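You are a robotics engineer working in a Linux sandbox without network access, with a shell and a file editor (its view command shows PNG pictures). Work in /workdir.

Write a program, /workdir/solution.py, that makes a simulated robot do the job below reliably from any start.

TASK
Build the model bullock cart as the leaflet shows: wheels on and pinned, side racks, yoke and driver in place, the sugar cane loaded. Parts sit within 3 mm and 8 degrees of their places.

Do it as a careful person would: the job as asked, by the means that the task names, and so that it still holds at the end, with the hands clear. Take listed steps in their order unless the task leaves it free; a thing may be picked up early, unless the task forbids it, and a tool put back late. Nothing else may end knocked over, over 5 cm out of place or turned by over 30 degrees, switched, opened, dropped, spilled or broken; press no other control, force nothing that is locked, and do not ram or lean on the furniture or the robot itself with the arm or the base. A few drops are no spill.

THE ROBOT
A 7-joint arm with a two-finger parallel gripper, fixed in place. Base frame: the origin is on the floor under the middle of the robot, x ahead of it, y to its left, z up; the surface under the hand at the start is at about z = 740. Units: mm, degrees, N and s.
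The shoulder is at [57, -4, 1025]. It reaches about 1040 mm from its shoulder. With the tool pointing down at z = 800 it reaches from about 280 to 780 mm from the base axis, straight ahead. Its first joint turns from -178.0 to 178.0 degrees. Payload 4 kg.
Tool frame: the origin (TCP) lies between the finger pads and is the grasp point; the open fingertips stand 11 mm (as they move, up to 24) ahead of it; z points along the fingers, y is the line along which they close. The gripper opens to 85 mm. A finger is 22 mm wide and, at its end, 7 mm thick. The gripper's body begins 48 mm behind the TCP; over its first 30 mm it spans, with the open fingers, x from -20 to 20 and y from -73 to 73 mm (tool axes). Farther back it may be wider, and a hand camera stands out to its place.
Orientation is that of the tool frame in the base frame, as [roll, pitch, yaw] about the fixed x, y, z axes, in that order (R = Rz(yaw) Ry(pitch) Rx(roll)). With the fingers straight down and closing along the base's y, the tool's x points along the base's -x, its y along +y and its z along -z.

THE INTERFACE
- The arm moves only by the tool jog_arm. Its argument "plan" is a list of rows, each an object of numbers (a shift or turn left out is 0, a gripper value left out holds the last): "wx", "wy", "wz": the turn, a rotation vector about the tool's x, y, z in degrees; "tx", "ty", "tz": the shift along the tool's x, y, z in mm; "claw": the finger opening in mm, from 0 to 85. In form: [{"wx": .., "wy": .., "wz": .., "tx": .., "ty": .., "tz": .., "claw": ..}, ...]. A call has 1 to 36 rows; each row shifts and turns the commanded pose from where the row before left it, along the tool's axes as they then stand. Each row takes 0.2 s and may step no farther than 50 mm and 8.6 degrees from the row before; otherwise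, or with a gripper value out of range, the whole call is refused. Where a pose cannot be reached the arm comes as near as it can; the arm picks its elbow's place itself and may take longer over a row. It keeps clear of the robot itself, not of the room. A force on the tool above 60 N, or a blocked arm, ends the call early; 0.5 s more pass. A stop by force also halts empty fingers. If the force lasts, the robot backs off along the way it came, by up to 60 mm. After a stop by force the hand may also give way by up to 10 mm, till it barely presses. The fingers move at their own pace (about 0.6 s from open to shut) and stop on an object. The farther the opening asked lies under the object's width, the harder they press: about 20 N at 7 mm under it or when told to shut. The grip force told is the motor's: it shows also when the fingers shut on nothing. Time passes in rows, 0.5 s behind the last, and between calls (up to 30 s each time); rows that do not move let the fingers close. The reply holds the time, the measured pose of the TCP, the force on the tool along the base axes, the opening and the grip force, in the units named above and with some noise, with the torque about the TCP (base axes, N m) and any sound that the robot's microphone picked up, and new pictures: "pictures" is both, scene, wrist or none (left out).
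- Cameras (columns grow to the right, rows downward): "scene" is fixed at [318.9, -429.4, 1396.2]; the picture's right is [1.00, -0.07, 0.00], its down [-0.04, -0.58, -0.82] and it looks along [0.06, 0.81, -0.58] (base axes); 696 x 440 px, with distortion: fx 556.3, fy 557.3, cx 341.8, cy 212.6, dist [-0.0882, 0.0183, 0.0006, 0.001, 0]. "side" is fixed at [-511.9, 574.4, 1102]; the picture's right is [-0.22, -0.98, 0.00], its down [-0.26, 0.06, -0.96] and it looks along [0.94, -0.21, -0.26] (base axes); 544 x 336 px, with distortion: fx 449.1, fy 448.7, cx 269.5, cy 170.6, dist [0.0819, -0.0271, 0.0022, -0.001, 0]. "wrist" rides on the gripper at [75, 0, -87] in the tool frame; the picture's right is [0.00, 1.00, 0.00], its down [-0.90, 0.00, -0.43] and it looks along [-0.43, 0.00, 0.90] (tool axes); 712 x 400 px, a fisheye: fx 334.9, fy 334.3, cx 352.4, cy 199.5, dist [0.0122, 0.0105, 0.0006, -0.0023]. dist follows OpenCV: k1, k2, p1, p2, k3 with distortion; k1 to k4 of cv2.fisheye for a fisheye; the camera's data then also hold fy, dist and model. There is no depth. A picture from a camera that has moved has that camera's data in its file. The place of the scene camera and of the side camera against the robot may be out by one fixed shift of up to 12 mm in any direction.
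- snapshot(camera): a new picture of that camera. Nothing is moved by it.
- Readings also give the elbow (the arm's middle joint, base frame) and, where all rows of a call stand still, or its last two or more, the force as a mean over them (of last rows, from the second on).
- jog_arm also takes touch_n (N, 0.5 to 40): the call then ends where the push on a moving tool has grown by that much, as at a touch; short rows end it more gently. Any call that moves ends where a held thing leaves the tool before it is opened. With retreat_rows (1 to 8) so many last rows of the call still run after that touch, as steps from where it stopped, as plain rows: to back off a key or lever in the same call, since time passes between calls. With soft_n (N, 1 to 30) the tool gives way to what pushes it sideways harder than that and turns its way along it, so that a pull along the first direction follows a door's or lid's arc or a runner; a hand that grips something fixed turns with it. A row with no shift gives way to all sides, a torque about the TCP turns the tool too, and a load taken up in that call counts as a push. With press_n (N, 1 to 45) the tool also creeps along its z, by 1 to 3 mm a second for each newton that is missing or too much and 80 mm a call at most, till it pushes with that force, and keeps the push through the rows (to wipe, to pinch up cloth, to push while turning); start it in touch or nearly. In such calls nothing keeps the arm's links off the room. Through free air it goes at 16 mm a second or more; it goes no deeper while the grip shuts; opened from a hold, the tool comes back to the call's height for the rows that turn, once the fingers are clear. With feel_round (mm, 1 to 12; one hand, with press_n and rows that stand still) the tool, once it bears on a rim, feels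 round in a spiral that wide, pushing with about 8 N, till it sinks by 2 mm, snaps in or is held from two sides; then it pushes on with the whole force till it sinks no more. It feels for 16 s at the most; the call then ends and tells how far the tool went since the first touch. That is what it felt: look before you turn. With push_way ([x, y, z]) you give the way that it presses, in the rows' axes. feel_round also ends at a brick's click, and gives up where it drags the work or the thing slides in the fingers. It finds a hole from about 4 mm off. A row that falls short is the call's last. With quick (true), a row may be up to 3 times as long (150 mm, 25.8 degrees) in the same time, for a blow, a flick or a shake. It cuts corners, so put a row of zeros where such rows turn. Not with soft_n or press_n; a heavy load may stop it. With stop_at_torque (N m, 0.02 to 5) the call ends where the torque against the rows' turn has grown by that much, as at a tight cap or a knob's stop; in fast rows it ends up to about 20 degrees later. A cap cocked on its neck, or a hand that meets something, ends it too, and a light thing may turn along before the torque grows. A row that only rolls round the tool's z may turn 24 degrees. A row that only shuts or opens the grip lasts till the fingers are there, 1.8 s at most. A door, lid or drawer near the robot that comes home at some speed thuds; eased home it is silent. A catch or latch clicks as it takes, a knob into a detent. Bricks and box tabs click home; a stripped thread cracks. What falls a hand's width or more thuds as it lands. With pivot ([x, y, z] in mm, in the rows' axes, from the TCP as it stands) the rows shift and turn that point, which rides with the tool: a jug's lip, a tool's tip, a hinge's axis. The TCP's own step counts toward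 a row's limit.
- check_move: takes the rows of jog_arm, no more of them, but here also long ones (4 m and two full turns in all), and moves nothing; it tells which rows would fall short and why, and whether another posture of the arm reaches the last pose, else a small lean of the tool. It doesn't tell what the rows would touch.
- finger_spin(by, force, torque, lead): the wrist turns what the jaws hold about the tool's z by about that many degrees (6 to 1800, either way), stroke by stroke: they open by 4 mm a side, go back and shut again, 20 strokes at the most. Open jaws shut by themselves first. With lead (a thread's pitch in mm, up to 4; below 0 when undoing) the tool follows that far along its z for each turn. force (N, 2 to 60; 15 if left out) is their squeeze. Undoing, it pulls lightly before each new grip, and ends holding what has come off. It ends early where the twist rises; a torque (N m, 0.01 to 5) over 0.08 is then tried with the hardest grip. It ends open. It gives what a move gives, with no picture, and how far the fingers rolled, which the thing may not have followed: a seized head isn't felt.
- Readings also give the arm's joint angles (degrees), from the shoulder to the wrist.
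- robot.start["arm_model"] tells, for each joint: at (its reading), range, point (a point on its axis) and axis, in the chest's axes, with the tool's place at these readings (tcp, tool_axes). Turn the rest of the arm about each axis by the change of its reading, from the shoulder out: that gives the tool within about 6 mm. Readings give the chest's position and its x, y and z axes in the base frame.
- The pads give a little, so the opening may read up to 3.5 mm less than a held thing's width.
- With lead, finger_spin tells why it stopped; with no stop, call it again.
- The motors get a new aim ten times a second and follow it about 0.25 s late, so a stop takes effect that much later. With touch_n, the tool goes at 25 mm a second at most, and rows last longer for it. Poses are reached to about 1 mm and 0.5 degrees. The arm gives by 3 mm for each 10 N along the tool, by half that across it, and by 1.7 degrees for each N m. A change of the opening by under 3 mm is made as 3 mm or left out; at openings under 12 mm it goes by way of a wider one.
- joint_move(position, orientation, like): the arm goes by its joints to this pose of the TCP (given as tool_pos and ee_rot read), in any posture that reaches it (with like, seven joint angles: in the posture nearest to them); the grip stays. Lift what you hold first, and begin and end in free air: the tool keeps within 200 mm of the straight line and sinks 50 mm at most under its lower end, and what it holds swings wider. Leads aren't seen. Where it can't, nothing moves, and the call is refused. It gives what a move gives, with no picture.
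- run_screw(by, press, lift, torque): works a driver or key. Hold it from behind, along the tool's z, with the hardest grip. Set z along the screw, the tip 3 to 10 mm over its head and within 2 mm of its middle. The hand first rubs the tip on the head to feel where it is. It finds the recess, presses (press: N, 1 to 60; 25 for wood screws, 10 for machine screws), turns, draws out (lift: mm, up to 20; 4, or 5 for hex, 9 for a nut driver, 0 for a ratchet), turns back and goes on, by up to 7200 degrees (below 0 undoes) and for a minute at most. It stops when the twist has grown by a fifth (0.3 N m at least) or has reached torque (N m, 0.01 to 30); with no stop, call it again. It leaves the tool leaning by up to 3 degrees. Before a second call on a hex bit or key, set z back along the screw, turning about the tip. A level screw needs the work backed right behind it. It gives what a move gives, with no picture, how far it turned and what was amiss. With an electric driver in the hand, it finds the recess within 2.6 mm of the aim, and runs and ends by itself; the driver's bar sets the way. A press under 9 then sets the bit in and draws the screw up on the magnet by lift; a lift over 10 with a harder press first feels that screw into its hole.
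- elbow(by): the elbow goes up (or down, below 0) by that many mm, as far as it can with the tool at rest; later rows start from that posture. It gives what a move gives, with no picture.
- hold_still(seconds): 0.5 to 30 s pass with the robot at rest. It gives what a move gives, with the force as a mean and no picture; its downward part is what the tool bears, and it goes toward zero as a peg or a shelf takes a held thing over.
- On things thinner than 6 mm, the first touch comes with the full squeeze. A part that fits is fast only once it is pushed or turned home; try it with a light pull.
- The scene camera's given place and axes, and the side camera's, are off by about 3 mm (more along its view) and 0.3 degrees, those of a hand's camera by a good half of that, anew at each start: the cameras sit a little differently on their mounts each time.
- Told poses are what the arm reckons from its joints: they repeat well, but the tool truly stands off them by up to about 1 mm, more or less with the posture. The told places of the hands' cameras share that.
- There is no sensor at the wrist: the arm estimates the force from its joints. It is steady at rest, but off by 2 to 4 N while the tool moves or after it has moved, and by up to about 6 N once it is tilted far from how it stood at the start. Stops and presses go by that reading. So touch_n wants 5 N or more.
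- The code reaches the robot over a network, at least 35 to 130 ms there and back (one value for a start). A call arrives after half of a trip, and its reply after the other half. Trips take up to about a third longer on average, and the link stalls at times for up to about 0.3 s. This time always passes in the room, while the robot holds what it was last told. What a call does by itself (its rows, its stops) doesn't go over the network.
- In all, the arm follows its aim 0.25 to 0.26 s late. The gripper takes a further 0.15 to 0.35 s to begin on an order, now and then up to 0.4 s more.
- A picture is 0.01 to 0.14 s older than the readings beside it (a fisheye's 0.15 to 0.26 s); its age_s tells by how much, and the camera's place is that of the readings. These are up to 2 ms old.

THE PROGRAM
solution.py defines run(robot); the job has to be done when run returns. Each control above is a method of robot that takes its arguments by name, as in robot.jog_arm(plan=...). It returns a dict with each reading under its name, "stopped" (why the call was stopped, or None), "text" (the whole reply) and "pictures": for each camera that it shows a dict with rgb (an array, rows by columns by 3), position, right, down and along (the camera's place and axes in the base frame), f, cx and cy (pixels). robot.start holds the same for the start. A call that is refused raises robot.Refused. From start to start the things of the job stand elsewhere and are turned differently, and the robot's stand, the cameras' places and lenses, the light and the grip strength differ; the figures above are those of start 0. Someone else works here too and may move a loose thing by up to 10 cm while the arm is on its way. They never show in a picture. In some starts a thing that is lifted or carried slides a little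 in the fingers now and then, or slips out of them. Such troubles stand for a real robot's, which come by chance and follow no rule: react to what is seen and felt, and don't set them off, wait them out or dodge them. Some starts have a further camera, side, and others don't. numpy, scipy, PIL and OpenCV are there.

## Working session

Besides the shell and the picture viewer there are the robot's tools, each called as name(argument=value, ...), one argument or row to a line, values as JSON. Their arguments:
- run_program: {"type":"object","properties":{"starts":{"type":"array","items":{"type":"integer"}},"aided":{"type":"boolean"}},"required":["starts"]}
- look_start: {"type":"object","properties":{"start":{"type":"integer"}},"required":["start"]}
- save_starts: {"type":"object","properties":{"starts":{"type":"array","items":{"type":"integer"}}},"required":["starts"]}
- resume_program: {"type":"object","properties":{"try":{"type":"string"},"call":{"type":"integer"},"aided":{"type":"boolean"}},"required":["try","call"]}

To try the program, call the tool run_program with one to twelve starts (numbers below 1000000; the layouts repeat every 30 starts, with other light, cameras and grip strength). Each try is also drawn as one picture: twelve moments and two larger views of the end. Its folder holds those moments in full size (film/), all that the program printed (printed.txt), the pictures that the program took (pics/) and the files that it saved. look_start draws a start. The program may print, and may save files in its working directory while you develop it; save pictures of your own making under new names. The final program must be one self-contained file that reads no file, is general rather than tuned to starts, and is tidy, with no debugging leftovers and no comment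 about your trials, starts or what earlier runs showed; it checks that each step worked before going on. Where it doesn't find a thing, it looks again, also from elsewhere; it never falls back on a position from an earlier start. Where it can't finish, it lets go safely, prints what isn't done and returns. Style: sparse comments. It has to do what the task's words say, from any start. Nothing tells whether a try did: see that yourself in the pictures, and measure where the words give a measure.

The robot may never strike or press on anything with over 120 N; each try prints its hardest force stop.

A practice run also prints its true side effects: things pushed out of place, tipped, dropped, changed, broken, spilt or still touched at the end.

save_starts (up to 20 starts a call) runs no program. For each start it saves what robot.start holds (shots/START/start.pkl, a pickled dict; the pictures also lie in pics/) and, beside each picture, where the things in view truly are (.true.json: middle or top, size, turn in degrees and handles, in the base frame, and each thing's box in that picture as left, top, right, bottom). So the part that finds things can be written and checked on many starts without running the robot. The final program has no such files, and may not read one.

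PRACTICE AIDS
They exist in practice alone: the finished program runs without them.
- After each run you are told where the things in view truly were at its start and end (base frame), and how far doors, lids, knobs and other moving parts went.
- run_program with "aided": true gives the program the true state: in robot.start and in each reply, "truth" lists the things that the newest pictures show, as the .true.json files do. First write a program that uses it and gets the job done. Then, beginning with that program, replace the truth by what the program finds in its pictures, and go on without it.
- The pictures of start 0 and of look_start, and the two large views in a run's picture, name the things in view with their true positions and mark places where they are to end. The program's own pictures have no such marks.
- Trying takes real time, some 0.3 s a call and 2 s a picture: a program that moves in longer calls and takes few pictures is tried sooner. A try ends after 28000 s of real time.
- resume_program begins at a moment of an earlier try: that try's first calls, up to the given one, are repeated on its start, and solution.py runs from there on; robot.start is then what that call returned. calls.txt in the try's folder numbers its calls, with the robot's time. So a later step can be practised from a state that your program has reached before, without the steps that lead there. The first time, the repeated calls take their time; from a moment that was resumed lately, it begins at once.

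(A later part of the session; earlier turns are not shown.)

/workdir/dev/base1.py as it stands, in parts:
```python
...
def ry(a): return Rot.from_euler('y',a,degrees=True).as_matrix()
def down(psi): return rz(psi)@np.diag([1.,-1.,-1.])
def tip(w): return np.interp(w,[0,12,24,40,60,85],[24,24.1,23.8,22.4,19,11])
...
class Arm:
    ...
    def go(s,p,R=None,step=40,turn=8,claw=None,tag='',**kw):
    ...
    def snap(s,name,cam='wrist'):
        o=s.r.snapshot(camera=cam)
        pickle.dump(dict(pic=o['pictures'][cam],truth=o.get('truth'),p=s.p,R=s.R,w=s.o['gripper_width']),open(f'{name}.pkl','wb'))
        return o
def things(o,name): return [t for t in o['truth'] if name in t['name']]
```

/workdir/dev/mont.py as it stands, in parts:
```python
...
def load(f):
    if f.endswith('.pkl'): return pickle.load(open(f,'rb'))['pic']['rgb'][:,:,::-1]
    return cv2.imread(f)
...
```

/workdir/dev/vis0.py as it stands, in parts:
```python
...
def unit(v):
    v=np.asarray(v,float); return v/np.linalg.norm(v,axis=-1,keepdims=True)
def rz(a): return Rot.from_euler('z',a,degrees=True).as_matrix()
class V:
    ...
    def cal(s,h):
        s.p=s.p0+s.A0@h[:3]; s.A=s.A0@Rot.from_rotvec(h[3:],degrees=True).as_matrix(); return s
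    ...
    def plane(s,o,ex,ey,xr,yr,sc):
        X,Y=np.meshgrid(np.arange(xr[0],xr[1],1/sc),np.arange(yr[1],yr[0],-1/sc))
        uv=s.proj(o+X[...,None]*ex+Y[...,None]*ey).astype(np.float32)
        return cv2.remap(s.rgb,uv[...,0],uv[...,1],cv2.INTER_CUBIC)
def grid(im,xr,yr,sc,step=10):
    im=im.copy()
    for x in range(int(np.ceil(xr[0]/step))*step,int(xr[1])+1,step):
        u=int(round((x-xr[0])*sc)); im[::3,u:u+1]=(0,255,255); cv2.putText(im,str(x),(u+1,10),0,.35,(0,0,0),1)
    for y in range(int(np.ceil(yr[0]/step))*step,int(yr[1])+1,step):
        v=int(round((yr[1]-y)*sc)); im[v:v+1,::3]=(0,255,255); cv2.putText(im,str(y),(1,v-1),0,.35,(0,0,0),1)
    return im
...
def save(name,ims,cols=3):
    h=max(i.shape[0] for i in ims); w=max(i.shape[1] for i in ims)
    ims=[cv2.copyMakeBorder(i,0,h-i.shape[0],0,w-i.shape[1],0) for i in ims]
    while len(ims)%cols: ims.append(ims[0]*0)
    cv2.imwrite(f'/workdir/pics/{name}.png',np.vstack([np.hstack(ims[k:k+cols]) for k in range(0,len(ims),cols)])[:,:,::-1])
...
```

run_program(
  starts=[0],
  aided=true,
)

```text
start 0: the program ran to its end; ended at 254 s after 256 calls; force stops 0; side effects: none; picture: runs/006_start0/film.png
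truly, at the start (base frame, mm): model cart with bullocks middle [358.0, 360.0, 786.0], turned -48.0 degrees; cart wheel middle [24.0, 479.0, 782.0], turned 14.0 degrees; brass linch pin middle [71.0, 559.0, 760.0], turned -45.0 degrees; cart wheel middle [230.0, 577.0, 788.0], turned -45.0 degrees; brass linch pin middle [426.0, 596.0, 754.0], turned -54.0 degrees; side rack middle [556.0, 264.0, 773.0], turned -38.0 degrees; side rack middle [603.0, 227.0, 773.0], turned -38.0 degrees; yoke middle [511.0, 127.0, 774.0], turned -38.0 degrees; driver doll middle [427.0, 92.0, 770.0], turned 80.0 degrees; sugar cane bundle middle [666.0, 170.0, 780.0], turned -38.0 degrees; load board middle [585.0, 165.0, 754.0], turned -38.0 degrees
truly, at the end (base frame, mm): model cart with bullocks middle [374.0, 338.0, 786.0], turned -55.0 degrees; cart wheel middle [383.0, 467.0, 782.0], turned -48.0 degrees; brass linch pin middle [406.0, 449.0, 802.0], turned -73.0 degrees; cart wheel middle [229.0, 576.0, 787.0], turned -45.0 degrees; brass linch pin middle [490.0, 329.0, 802.0], turned -55.0 degrees; side rack middle [432.0, 411.0, 831.0], turned -56.0 degrees; side rack middle [464.0, 366.0, 831.0], turned -55.0 degrees; yoke middle [285.0, 277.0, 820.0], turned -55.0 degrees; driver doll middle [388.0, 346.0, 838.0], turned 71.0 degrees; sugar cane bundle middle [670.0, 168.0, 780.0], turned -37.0 degrees; bullock cart leaflet middle [594.0, 614.0, 873.0], turned -48.0 degrees; load board middle [585.0, 164.0, 754.0], turned -38.0 degrees; wheel board middle [152.0, 583.0, 750.0], turned -45.0 degrees
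 stopped in row 13: the force on the tool changed by as much as was ask 
    yoke [(array([  -1.2, -197.8,   81. ]), 0.14000000000000057, 1)] [374.0, 338.0, 786.0]
claw 28 27.5 0.1 [0.9, -0.7, -0.4] None
    yoke [(array([  -1.2, -197.8,   80. ]), 0.14000000000000057, 0)] [374.0, 338.0, 786.0]
 err [-2.4  0.  -1.1] 0.4 dF [ 2.4 -1.1  1.6] w 42.4  
 err [-2.5  0.1 -1. ] 0.4 dF [-1.1  1.4 -1.9] w 42.4  
 err [-3.   0.1 -1. ] 0.4 dF [ 1.  -0.9  1.7] w 42.4  
 err [-2.2  0.5 -1.1] 0.4 dF [ 0.2  0.1 -0.9] w 42.4  
 err [-2.2  0.8 -1.5] 0.4 dF [ 0.  -0.1  0. ] w 42.4  
 err [-2.6 -0.1 -0.6] 0.4 dF [ 0.2  0.3 -0.2] w 42.4  
 err [-3.   0.4 -1.6] 0.4 dF [-0.5  0.   1.6] w 42.4  
 err [-3.1  0.3 -1.3] 0.4 dF [-0.8  0.1 -1. ] w 42.4  
 err [-2.3  0.2 -1.1] 0.4 dF [ 0.2  0.4 -0.3] w 42.4  
 err [-2.9  0.5 -1. ] 0.4 dF [0.2 0.  0.1] w 42.4  
claw 0 22.7 19.7 [1.3, 0.6, 0.4] None
lift err [-2.1  0.9 -0.6] 0.4 dF [ 0.2 -1.8 -1.7] w 22.7  
 err [-2.9  0.3 -1.3] 0.4 dF [-1.7 -1.1  0. ] w 22.7  
ins err [-0.3  0.1 12.9] 0.3 dF [-0.4 -0.7  1.9] w 22.7 stopped in row 6: the force on the tool changed by as much as was aske 
    doll [(array([ -0.9, -75. , 108. ]), 126.14, 0)] [374.0, 338.0, 786.0]
claw 34 33.5 0.1 [1.1, 0.4, 0.1] None
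    doll [(array([  2.4, -73.6,  98. ]), 126.14, 0)] [374.0, 338.0, 786.0]
 err [-2.5 -1.  -0.9] 0.4 dF [-0.1  0.  -0.1] w 44.8  
 err [-2.4 -1.4 -0.3] 0.4 dF [-0.3 -1.3  0.3] w 44.3  
 err [-2.3 -1.4 -1.1] 0.4 dF [-0.8 -0.3 -0.3] w 44.3  
claw 0 20.8 19.4 [-1.2, -1.1, 2.3] None
lift err [-0.9 -0.8 -5.9] 0.4 dF [ 1.2  0.9 -3.5] w 0.0 stopped in row 3: the held thing left the tool; the commanded pose is  
 err [-1.5 -2.7 -1.2] 0.4 dF [ 0.9 -0.1  1. ] w 0.0  
ins err [ 0.1 -0.3 -0.3] 0.3 dF [0.4 0.5 0.9] w 0.0  
    cane [] [374.0, 338.0, 786.0]
claw 6.0 5.9 0.0 [1.2, -0.6, 0.7] None
    cane [] [374.0, 338.0, 786.0]
model cart with bullocks [  1.  -89.7  46. ] 0.14000000000000057 0
cart wheel [-99.7  -8.6  42. ] 7.140000000000001 34
brass linch pin [-71.8   0.   62. ] -17.86 7
cart wheel [-277.2  -72.6   47. ] 10.14 9
brass linch pin [74.7  0.3 62. ] 0.14000000000000057 4
side rack [-25.7  -0.4  91. ] -0.8599999999999994 0
side rack [29.5  0.2 91. ] 0.14000000000000057 0
yoke [   0.2 -197.6   80. ] 0.14000000000000057 0
driver doll [  2.4 -73.6  98. ] 126.14 0
sugar cane bundle [309.7  56.   40. ] 18.14 0
bullock cart leaflet [-99.7 248.6 133. ] 7.140000000000001 0
load board [264.4 -16.   14. ] 17.14 0
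wheel board [-326.9 -131.8   10. ] 10.14 0
```

```bash
cd /workdir; cat runs/006_start0/printed.txt | cut -c1-200
```

```text
claw 0 11.9 19.9 [1.9, 1.3, -0.4] None
lift err [-0.6  0.2  1.3] 0.3 dF [-1.2 -2.3 -2.9] w 11.9  
 err [ 0.  -0.2  0.8] 0.3 dF [ 0.8 -0.5  2.1] w 0.0 stopped in row 2: the held thing left the tool; the commanded pose is  
mount err [-0.2 -1.6 -0.1] 0.4 dF [ 1.5 -2.1  0.8] w 0.0  
    wheel [] [358.0, 360.0, 786.0]
claw 25 24.8 0.1 [2.2, -1.3, -0.3] None
    wheel [] [358.0, 360.0, 786.0]
claw 0 11.9 19.5 [1.9, 0.3, -0.3] None
lift err [-0.3  0.2  0.3] 0.2 dF [ 0.5 -1.7 -2.1] w 11.9  
mount err [-0.3  0.3  0.1] 0.6 dF [-3.3  2.8  1.4] w 11.9  
    wheel [(array([-55.6,  -0. ,  48. ]), 0.14000000000000057, 34)] [375.0, 337.0, 786.0]
claw 25 24.3 0.1 [2.1, 0.0, 0.3] None
    wheel [(array([-62. ,   0.3,  42. ]), 0.14000000000000057, 34)] [375.0, 337.0, 786.0]
claw 0 11.9 19.4 [-0.6, 0.6, -1.2] None
lift err [0.2 1.7 1.1] 0.4 dF [ 1.8 -0.4 -0.4] w 11.9  
ins err [ 0.1 -0.8 15. ] 0.3 dF [-0.5 -0.5 -1.5] w 11.6 stopped in row 6: the force on the tool changed by as much as was aske 
    pin [(array([-73.2,  -0.2,  75. ]), -11.86, 1)] [375.0, 337.0, 786.0]
claw 25 24.8 0.1 [1.2, -1.6, -0.9] None
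    pin [(array([-73.2,  -0.2,  62. ]), -17.86, 6)] [375.0, 337.0, 786.0]
claw 0 11.9 19.2 [0.9, -2.5, 1.6] None
lift err [0.1 0.2 0.6] 0.3 dF [ 1.3  0.8 -4.1] w 11.9  
ins err [-0.3  0.4  2.2] 0.4 dF [-0.6  0.3  1.3] w 11.9 stopped in row 11: the force on the tool changed by as much as was ask 
    pin [(array([74.1, -0.5, 62. ]), 0.14000000000000057, 1)] [375.0, 337.0, 786.0]
claw 25 24.8 0.1 [0.2, -0.3, -0.1] None
    pin [(array([74.1, -0.5, 62. ]), 0.14000000000000057, 1)] [375.0, 337.0, 786.0]
claw 0 8.1 19.2 [0.0, 1.6, -0.8] None
lift err [-0.8  0.2 -0.3] 0.1 dF [ 1.2 -2.  -0.7] w 8.1  
ins err [ 0.7 -0.3 10.5] 0.4 dF [ 1.3  0.2 -1.9] w 8.1 stopped in row 6: the force on the tool changed by as much as was aske 
    rack [(array([-28. ,  -0.1, 100. ]), 0.14000000000000057, 0)] [375.0, 337.0, 786.0]
claw 22 21.9 0.1 [3.1, 0.6, -1.1] None
    rack [(array([-27.1,  -0.6,  91. ]), 0.14000000000000057, 0)] [375.0, 337.0, 786.0]
claw 0 8.1 20.0 [2.0, 1.5, -0.9] None
lift err [-0.5 -0.5 -0.9] 0.4 dF [ 0.8 -0.8 -1.2] w 8.1  
ins err [0.5 0.1 6.9] 0.0 dF [ 0.9 -0.4  0.2] w 8.1 stopped in row 8: the force on the tool changed by as much as was aske 
    rack [(array([-27.1,  -0.6,  91. ]), 0.14000000000000057, 0), (array([28.1, -0.1, 91. ]), 0.14000000000000057, 0)] [375.0, 337.0, 786.0]
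claw 22 21.9 0.1 [3.8, 0.7, 0.0] None
    rack [(array([-27.1,  -0.6,  91. ]), 0.14000000000000057, 0), (array([28.1, -0.1, 91. ]), 0.14000000000000057, 0)] [375.0, 337.0, 786.0]
claw 0 18.1 20.1 [2.5, -0.9, -0.3] None
lift err [-1.2 -0.2 -1.1] 0.5 dF [-0.4  0.  -2.7] w 18.1  
ins err [-0.3  0.5  1.3] 0.1 dF [-1.3 -1.3  0.7] w 18.1 stopped in row 13: the force on the tool changed by as much as was ask 
    yoke [(array([  -1.2, -197.8,   81. ]), 0.14000000000000057, 1)] [374.0, 338.0, 786.0]
claw 28 27.5 0.1 [0.9, -0.7, -0.4] None
    yoke [(array([  -1.2, -197.8,   80. ]), 0.14000000000000057, 0)] [374.0, 338.0, 786.0]
 err [-2.4  0.  -1.1] 0.4 dF [ 2.4 -1.1  1.6] w 42.4  
 err [-2.5  0.1 -1. ] 0.4 dF [-1.1  1.4 -1.9] w 42.4  
 err [-3.   0.1 -1. ] 0.4 dF [ 1.  -0.9  1.7] w 42.4  
 err [-2.2  0.5 -1.1] 0.4 dF [ 0.2  0.1 -0.9] w 42.4  
 err [-2.2  0.8 -1.5] 0.4 dF [ 0.  -0.1  0. ] w 42.4  
 err [-2.6 -0.1 -0.6] 0.4 dF [ 0.2  0.3 -0.2] w 42.4  
 err [-3.   0.4 -1.6] 0.4 dF [-0.5  0.   1.6] w 42.4  
 err [-3.1  0.3 -1.3] 0.4 dF [-0.8  0.1 -1. ] w 42.4  
 err [-2.3  0.2 -1.1] 0.4 dF [ 0.2  0.4 -0.3] w 42.4  
 err [-2.9  0.5 -1. ] 0.4 dF [0.2 0.  0.1] w 42.4  
claw 0 22.7 19.7 [1.3, 0.6, 0.4] None
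lift err [-2.1  0.9 -0.6] 0.4 dF [ 0.2 -1.8 -1.7] w 22.7  
 err [-2.9  0.3 -1.3] 0.4 dF [-1.7 -1.1  0. ] w 22.7  
ins err [-0.3  0.1 12.9] 0.3 dF [-0.4 -0.7  1.9] w 22.7 stopped in row 6: the force on the tool changed by as much as was aske 
    doll [(array([ -0.9, -75. , 108. ]), 126.14, 0)] [374.0, 338.0, 786.0]
claw 34 33.5 0.1 [1.1, 0.4, 0.1] None
    doll [(array([  2.4, -73.6,  98. ]), 126.14, 0)] [374.0, 338.0, 786.0]
 err [-2.5 -1.  -0.9] 0.4 dF [-0.1  0.  -0.1] w 44.8  
 err [-2.4 -1.4 -0.3] 0.4 dF [-0.3 -1.3  0.3] w 44.3  
 err [-2.3 -1.4 -1.1] 0.4 dF [-0.8 -0.3 -0.3] w 44.3  
claw 0 20.8 19.4 [-1.2, -1.1, 2.3] None
lift err [-0.9 -0.8 -5.9] 0.4 dF [ 1.2  0.9 -3.5] w 0.0 stopped in row 3: the held thing left the tool; the commanded pose is  
 err [-1.5 -2.7 -1.2] 0.4 dF [ 0.9 -0.1  1. ] w 0.0  
ins err [ 0.1 -0.3 -0.3] 0.3 dF [0.4 0.5 0.9] w 0.0  
    cane [] [374.0, 338.0, 786.0]
claw 6.0 5.9 0.0 [1.2, -0.6, 0.7] None
    cane [] [374.0, 338.0, 786.0]
model cart with bullocks [  1.  -89.7  46. ] 0.14000000000000057 0
cart wheel [-99.7  -8.6  42. ] 7.140000000000001 34
brass linch pin [-71.8   0.   62. ] -17.86 7
cart wheel [-277.2  -72.6   47. ] 10.14 9
brass linch pin [74.7  0.3 62. ] 0.14000000000000057 4
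side rack [-25.7  -0.4  91. ] -0.8599999999999994 0
side rack [29.5  0.2 91. ] 0.14000000000000057 0
yoke [   0.2 -197.6   80. ] 0.14000000000000057 0
driver doll [  2.4 -73.6  98. ] 126.14 0
sugar cane bundle [309.7  56.   40. ] 18.14 0
bullock cart leaflet [-99.7 248.6 133. ] 7.140000000000001 0
load board [264.4 -16.   14. ] 17.14 0
wheel board [-326.9 -131.8   10. ] 10.14 0
```

```bash
cd /workdir/runs/006_start0; python3 - <<'E'
import pickle,glob,cv2,numpy as np
ims=[]
for n in ['wheel0_c','wheel0_d','wheel1_c','wheel1_d','wheel1_e','wheel1_f','wheel1_g','cane_b','cane_c']:
    d=pickle.load(open(n+'.pkl','rb')); print(n,d['p'],d['w'],[(t['centre'],t['tilt'],(np.array(t['centre'])-d['p']).round(1)) for t in d['truth'] if n[:4] in t['name']])
    im=d['pic']['rgb'][20:400,130:580,::-1].copy(); cv2.putText(im,n,(5,20),0,.6,(0,0,0),2); ims.append(im)
cv2.imwrite('/workdir/pics/a.png',np.vstack([np.hstack(ims[k:k+3]) for k in (0,3,6)]))
E
sed -n 1,45p calls.txt | tr '\n' ';'
```

```text
wheel0_c [229.7 577.2 839.3] 11.9 [([24.0, 479.0, 782.0], 34, array([-205.7,  -98.2,  -57.3])), ([230.0, 577.0, 788.0], 1, array([  0.3,  -0.2, -51.3])), ([152.0, 583.0, 750.0], 0, array([-77.7,   5.8, -89.3]))]
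wheel0_d [230.  576.8 930.8] 0.0 [([24.0, 479.0, 782.0], 34, array([-206. ,  -97.8, -148.8])), ([229.0, 577.0, 788.0], 9, array([  -1. ,    0.2, -142.8])), ([152.0, 583.0, 750.0], 0, array([ -78. ,    6.2, -180.8]))]
wheel1_c [ 24.9 479.1 833.8] 11.9 [([24.0, 479.0, 782.0], 34, array([ -0.9,  -0.1, -51.8])), ([229.0, 576.0, 787.0], 9, array([204.1,  96.9, -46.8])), ([152.0, 583.0, 750.0], 0, array([127.1, 103.9, -83.8]))]
wheel1_d [ 23.7 478.8 930.8] 11.9 [([23.0, 479.0, 879.0], 34, array([ -0.7,   0.2, -51.8])), ([229.0, 576.0, 787.0], 9, array([ 205.3,   97.2, -143.8])), ([152.0, 583.0, 750.0], 0, array([ 128.3,  104.2, -180.8]))]
wheel1_e [353.3 497.4 930.5] 11.9 [([353.0, 498.0, 878.0], 34, array([ -0.3,   0.6, -52.5])), ([229.0, 576.0, 787.0], 9, array([-124.3,   78.6, -143.5])), ([152.0, 583.0, 750.0], 0, array([-201.3,   85.6, -180.5]))]
wheel1_f [353.2 499.4 847.3] 11.9 [([353.0, 500.0, 788.0], 34, array([ -0.2,   0.6, -59.3])), ([229.0, 576.0, 787.0], 9, array([-124.2,   76.6,  -60.3])), ([152.0, 583.0, 750.0], 0, array([-201.2,   83.6,  -97.3]))]
wheel1_g [387.5 461.5 847.2] 11.9 [([387.0, 462.0, 788.0], 34, array([ -0.5,   0.5, -59.2])), ([229.0, 576.0, 787.0], 9, array([-158.5,  114.5,  -60.2])), ([152.0, 583.0, 750.0], 0, array([-235.5,  121.5,  -97.2]))]
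cane_b [666.6 169.6 810.3] 44.3 [([666.0, 170.0, 780.0], 0, array([ -0.6,   0.4, -30.3]))]
cane_c [667.  170.2 813.9] 20.8 [([667.0, 170.0, 780.0], 0, array([  0. ,  -0.2, -33.9]))]
1 2.3 s jog_arm;2 5.3 s jog_arm;3 7.5 s jog_arm;4 8.5 s jog_arm;5 8.6 s snapshot;6 9.7 s jog_arm;7 10.5 s jog_arm;8 11.3 s jog_arm;9 12.2 s jog_arm;10 13.2 s jog_arm;11 13.3 s snapshot;12 14.8 s jog_arm;13 14.9 s snapshot;14 16.3 s jog_arm;15 17.5 s jog_arm;16 17.6 s snapshot;17 20.8 s jog_arm;18 20.9 s snapshot;19 22.9 s jog_arm;20 23.8 s jog_arm;21 24.6 s jog_arm;22 25.4 s jog_arm;23 25.5 s snapshot;24 26.4 s jog_arm;25 27.2 s jog_arm;26 28.0 s jog_arm;27 28.9 s jog_arm;28 32.7 s jog_arm;29 32.8 s snapshot;30 34.3 s jog_arm;31 35.3 s jog_arm;32 35.4 s snapshot;33 38.4 s jog_arm;34 39.3 s jog_arm;35 39.4 s snapshot;36 40.4 s jog_arm;37 41.3 s jog_arm;38 42.1 s jog_arm;39 42.9 s jog_arm;40 44.0 s jog_arm;41 44.8 s jog_arm;42 44.9 s snapshot;43 46.3 s jog_arm;44 46.5 s snapshot;45 48.1 s jog_arm;
```

View /workdir/pics/a.png

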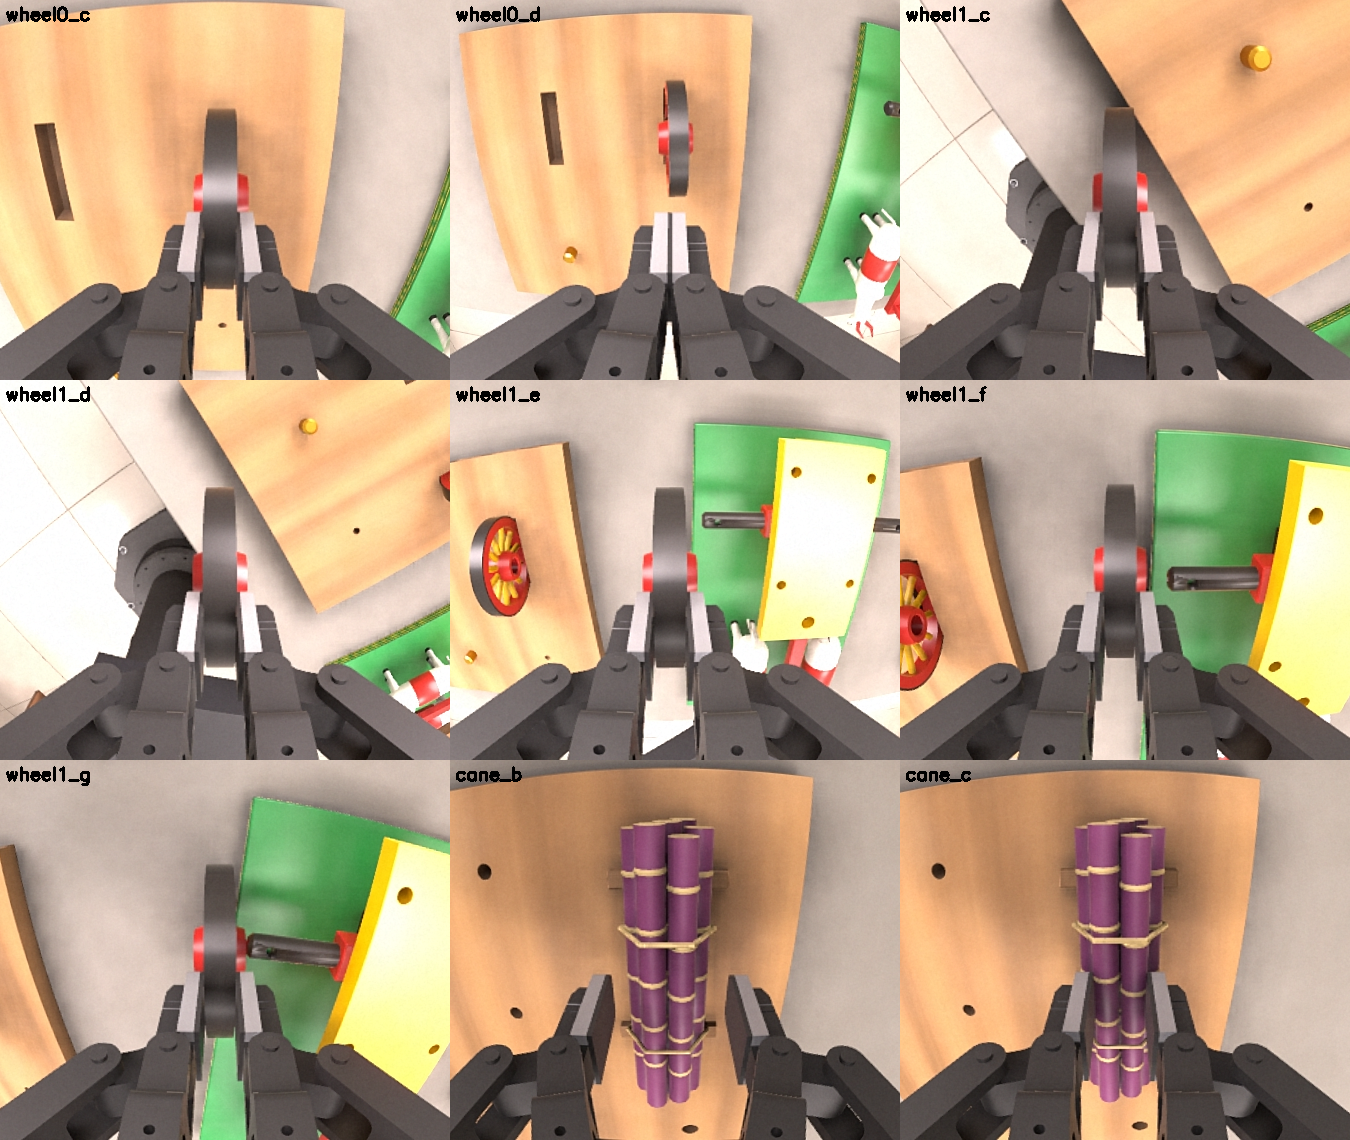

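```bash
cd /workdir; cat > dev/m7.py <<'E'
import sys; sys.path.insert(0,'/workdir/dev')
from vis0 import *
ims=[]
def rect(i,cam,plane):
    s=pickle.load(open(f'/workdir/shots/{i}/start.pkl','rb')); p=s['pictures'][cam]
    R=Rot.from_euler('xyz',s['ee_rot'],degrees=True).as_matrix(); A=np.array([p['right'],p['down'],p['along']])
    sc=2;xr=(-130,130);yr=(-280,30)
    X,Y=np.meshgrid(np.arange(xr[0],xr[1],1/sc),np.arange(yr[0],yr[1],1/sc))
    P=s['tool_pos']+X[...,None]*R[:,plane]+Y[...,None]*R[:,2]
    K=np.array([[p['f'],0,p['cx']],[0,p['fy'],p['cy']],[0,0,1]])
    uv=cv2.projectPoints(((P-p['position'])@A.T).reshape(-1,3),np.zeros(3),np.zeros(3),K,p['dist'])[0].reshape(*X.shape,2).astype(np.float32)
    ims.append(grid(cv2.remap(p['rgb'],uv[...,0],uv[...,1],cv2.INTER_CUBIC),xr,(-30,280),sc,20))
best=[]
for i in range(30):
    s=pickle.load(open(f'/workdir/shots/{i}/start.pkl','rb')); p=s['pictures']['side']
    d=np.array(s['tool_pos'])+[0,0,220]-p['position']; A=np.array([p['right'],p['down'],p['along']]); q=A@d
    v=q[1]/q[2]*p['f']+p['cy']; u=q[0]/q[2]*p['f']+p['cx']
    if v>-10: print(i,unit(d),int(np.linalg.norm(d)),int(u),int(v))
rect(0,'scene',0); rect(6,'scene',0); rect(11,'scene',1)
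x=np.load('/workdir/dev/x1.npy'); he=x[:6]
v=V('/workdir/runs/004_start0/part31.pkl').cal(he); q=rz(-48)
ims.append(grid(v.plane(np.array([427,92,740.]),q[:,1],q[:,2],(-25,25),(-10,68),8),(-25,25),(-10,68),8,5))
v=V('/workdir/runs/004_start0/part32.pkl').cal(he)
ims.append(grid(v.plane(np.array([427,92,740.]),-q[:,0],q[:,2],(-25,25),(-10,68),8),(-25,25),(-10,68),8,5))
v=V('/workdir/runs/004_start0/leaf4.pkl'); a=cv2.resize(v.rgb[::-1,::-1][95:175,350:410],None,fx=7.5,fy=7.5,interpolation=cv2.INTER_CUBIC)
v=V('/workdir/runs/004_start0/leaf0.pkl'); b=cv2.resize(v.rgb[::-1,::-1][240:290,320:355],None,fx=12,fy=12,interpolation=cv2.INTER_CUBIC)
save('a',ims[:3]); save('b',ims[3:]+[a,b],4)
E
python3 dev/m7.py
```

```text
3 [-0.45  0.87 -0.2 ] 1787 219 68
9 [ 0.9  -0.44  0.05] 1202 421 5
10 [-0.41  0.91  0.05] 1359 172 43
13 [ 0.9  -0.39 -0.19] 1466 319 86
15 [ 0.86 -0.5  -0.07] 1832 348 62
20 [ 0.85 -0.53  0.01] 1280 404 8
24 [-0.44  0.9   0.07] 1268 245 40
```

View /workdir/pics/a.png

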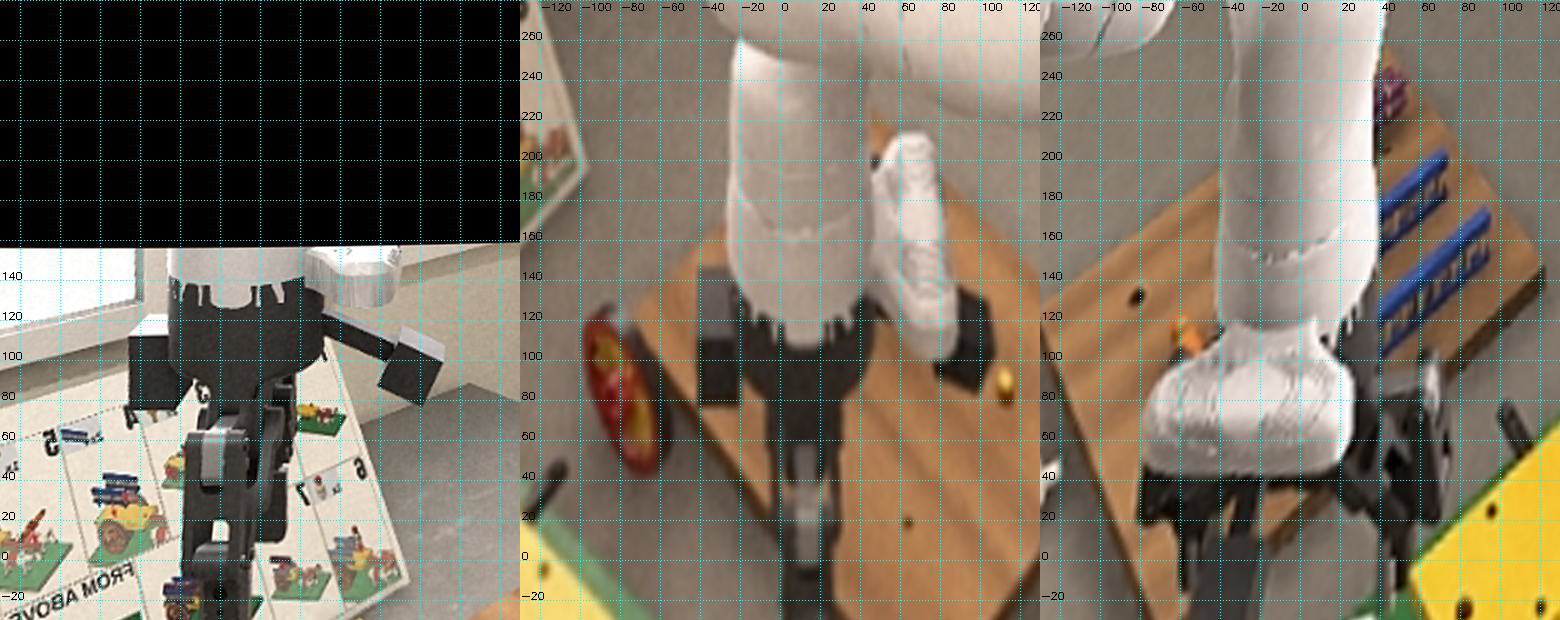

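View /workdir/pics/b.png

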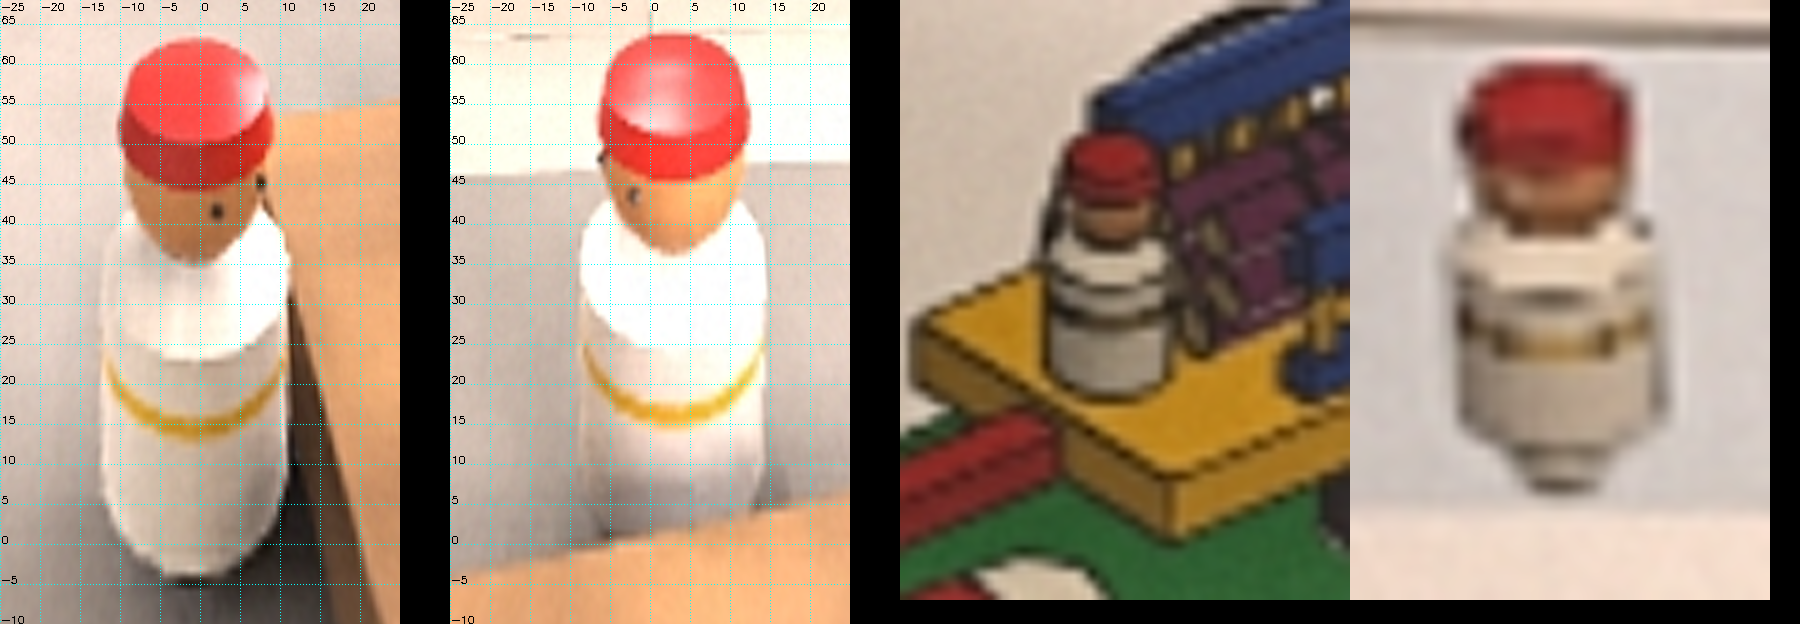

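```bash
cd /workdir
cat dev/base1.py > solution.py; cat >> solution.py <<'E'
def run(robot):
    a=Arm(robot); T0=robot.start
    c=things(T0,'model')[0]; az=np.degrees(np.arctan2(c['centre'][1],c['centre'][0]))
    Q=rz(c['yaw']); O=np.array(c['centre'][:2]+[740.])+Q@[-1,89.7,0]
    a0=np.degrees(np.arctan2(a.p[1],a.p[0]))
    a.go(rz(a0)@[480,0,1080],down(a0+130))
    seen={}
    for k,d in enumerate((-40,-20,0,20,40)):
        a.go(rz(az+d)@[570,0,1080],down(az+d+90)@ry(18))
        a.go(a.cp)
        for t in a.snap(f'survey{k}')['truth']: seen[tuple(t['centre'])]=t
    L=[t for t in seen.values() if any(n in t['name'] for n in('cart wheel','pin','doll','yoke','cane'))]+[t for t in seen.values() if 'rack' in t['name']][:1]
    L.sort(key=lambda t:-np.arctan2(t['centre'][1],t['centre'][0]))
    for i,t in enumerate(L):
        P=np.array(t['centre']); z=np.degrees(np.arctan2(P[1],P[0])); r=np.hypot(*P[:2])
        tilt=np.clip((r-680)/6,0,40)
        R=rz(z)@ry(-tilt)@down(90)
        for k,off in enumerate(([0,-70,-110],[-35,0,-110],[0,70,-110]) if 'pin' in t['name'] or 'doll' in t['name'] or 'wheel' in t['name'] else ([-30,-50,-110],[0,50,-110])):
            p=P+R@off
            if np.hypot(*p[:2])>860: p[:2]*=860/np.hypot(*p[:2])
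            p[2]=max(p[2],885)
            a.go(p,R); a.snap(f"near_{t['name'].split()[-1]}_{i}_{k}")
    for k,psi in enumerate((150,50,-50)):
        a.go(O+Q@[0,-15,150],down(az+psi)); a.snap(f'cal{k}')
E
```

```text
(no output)
```

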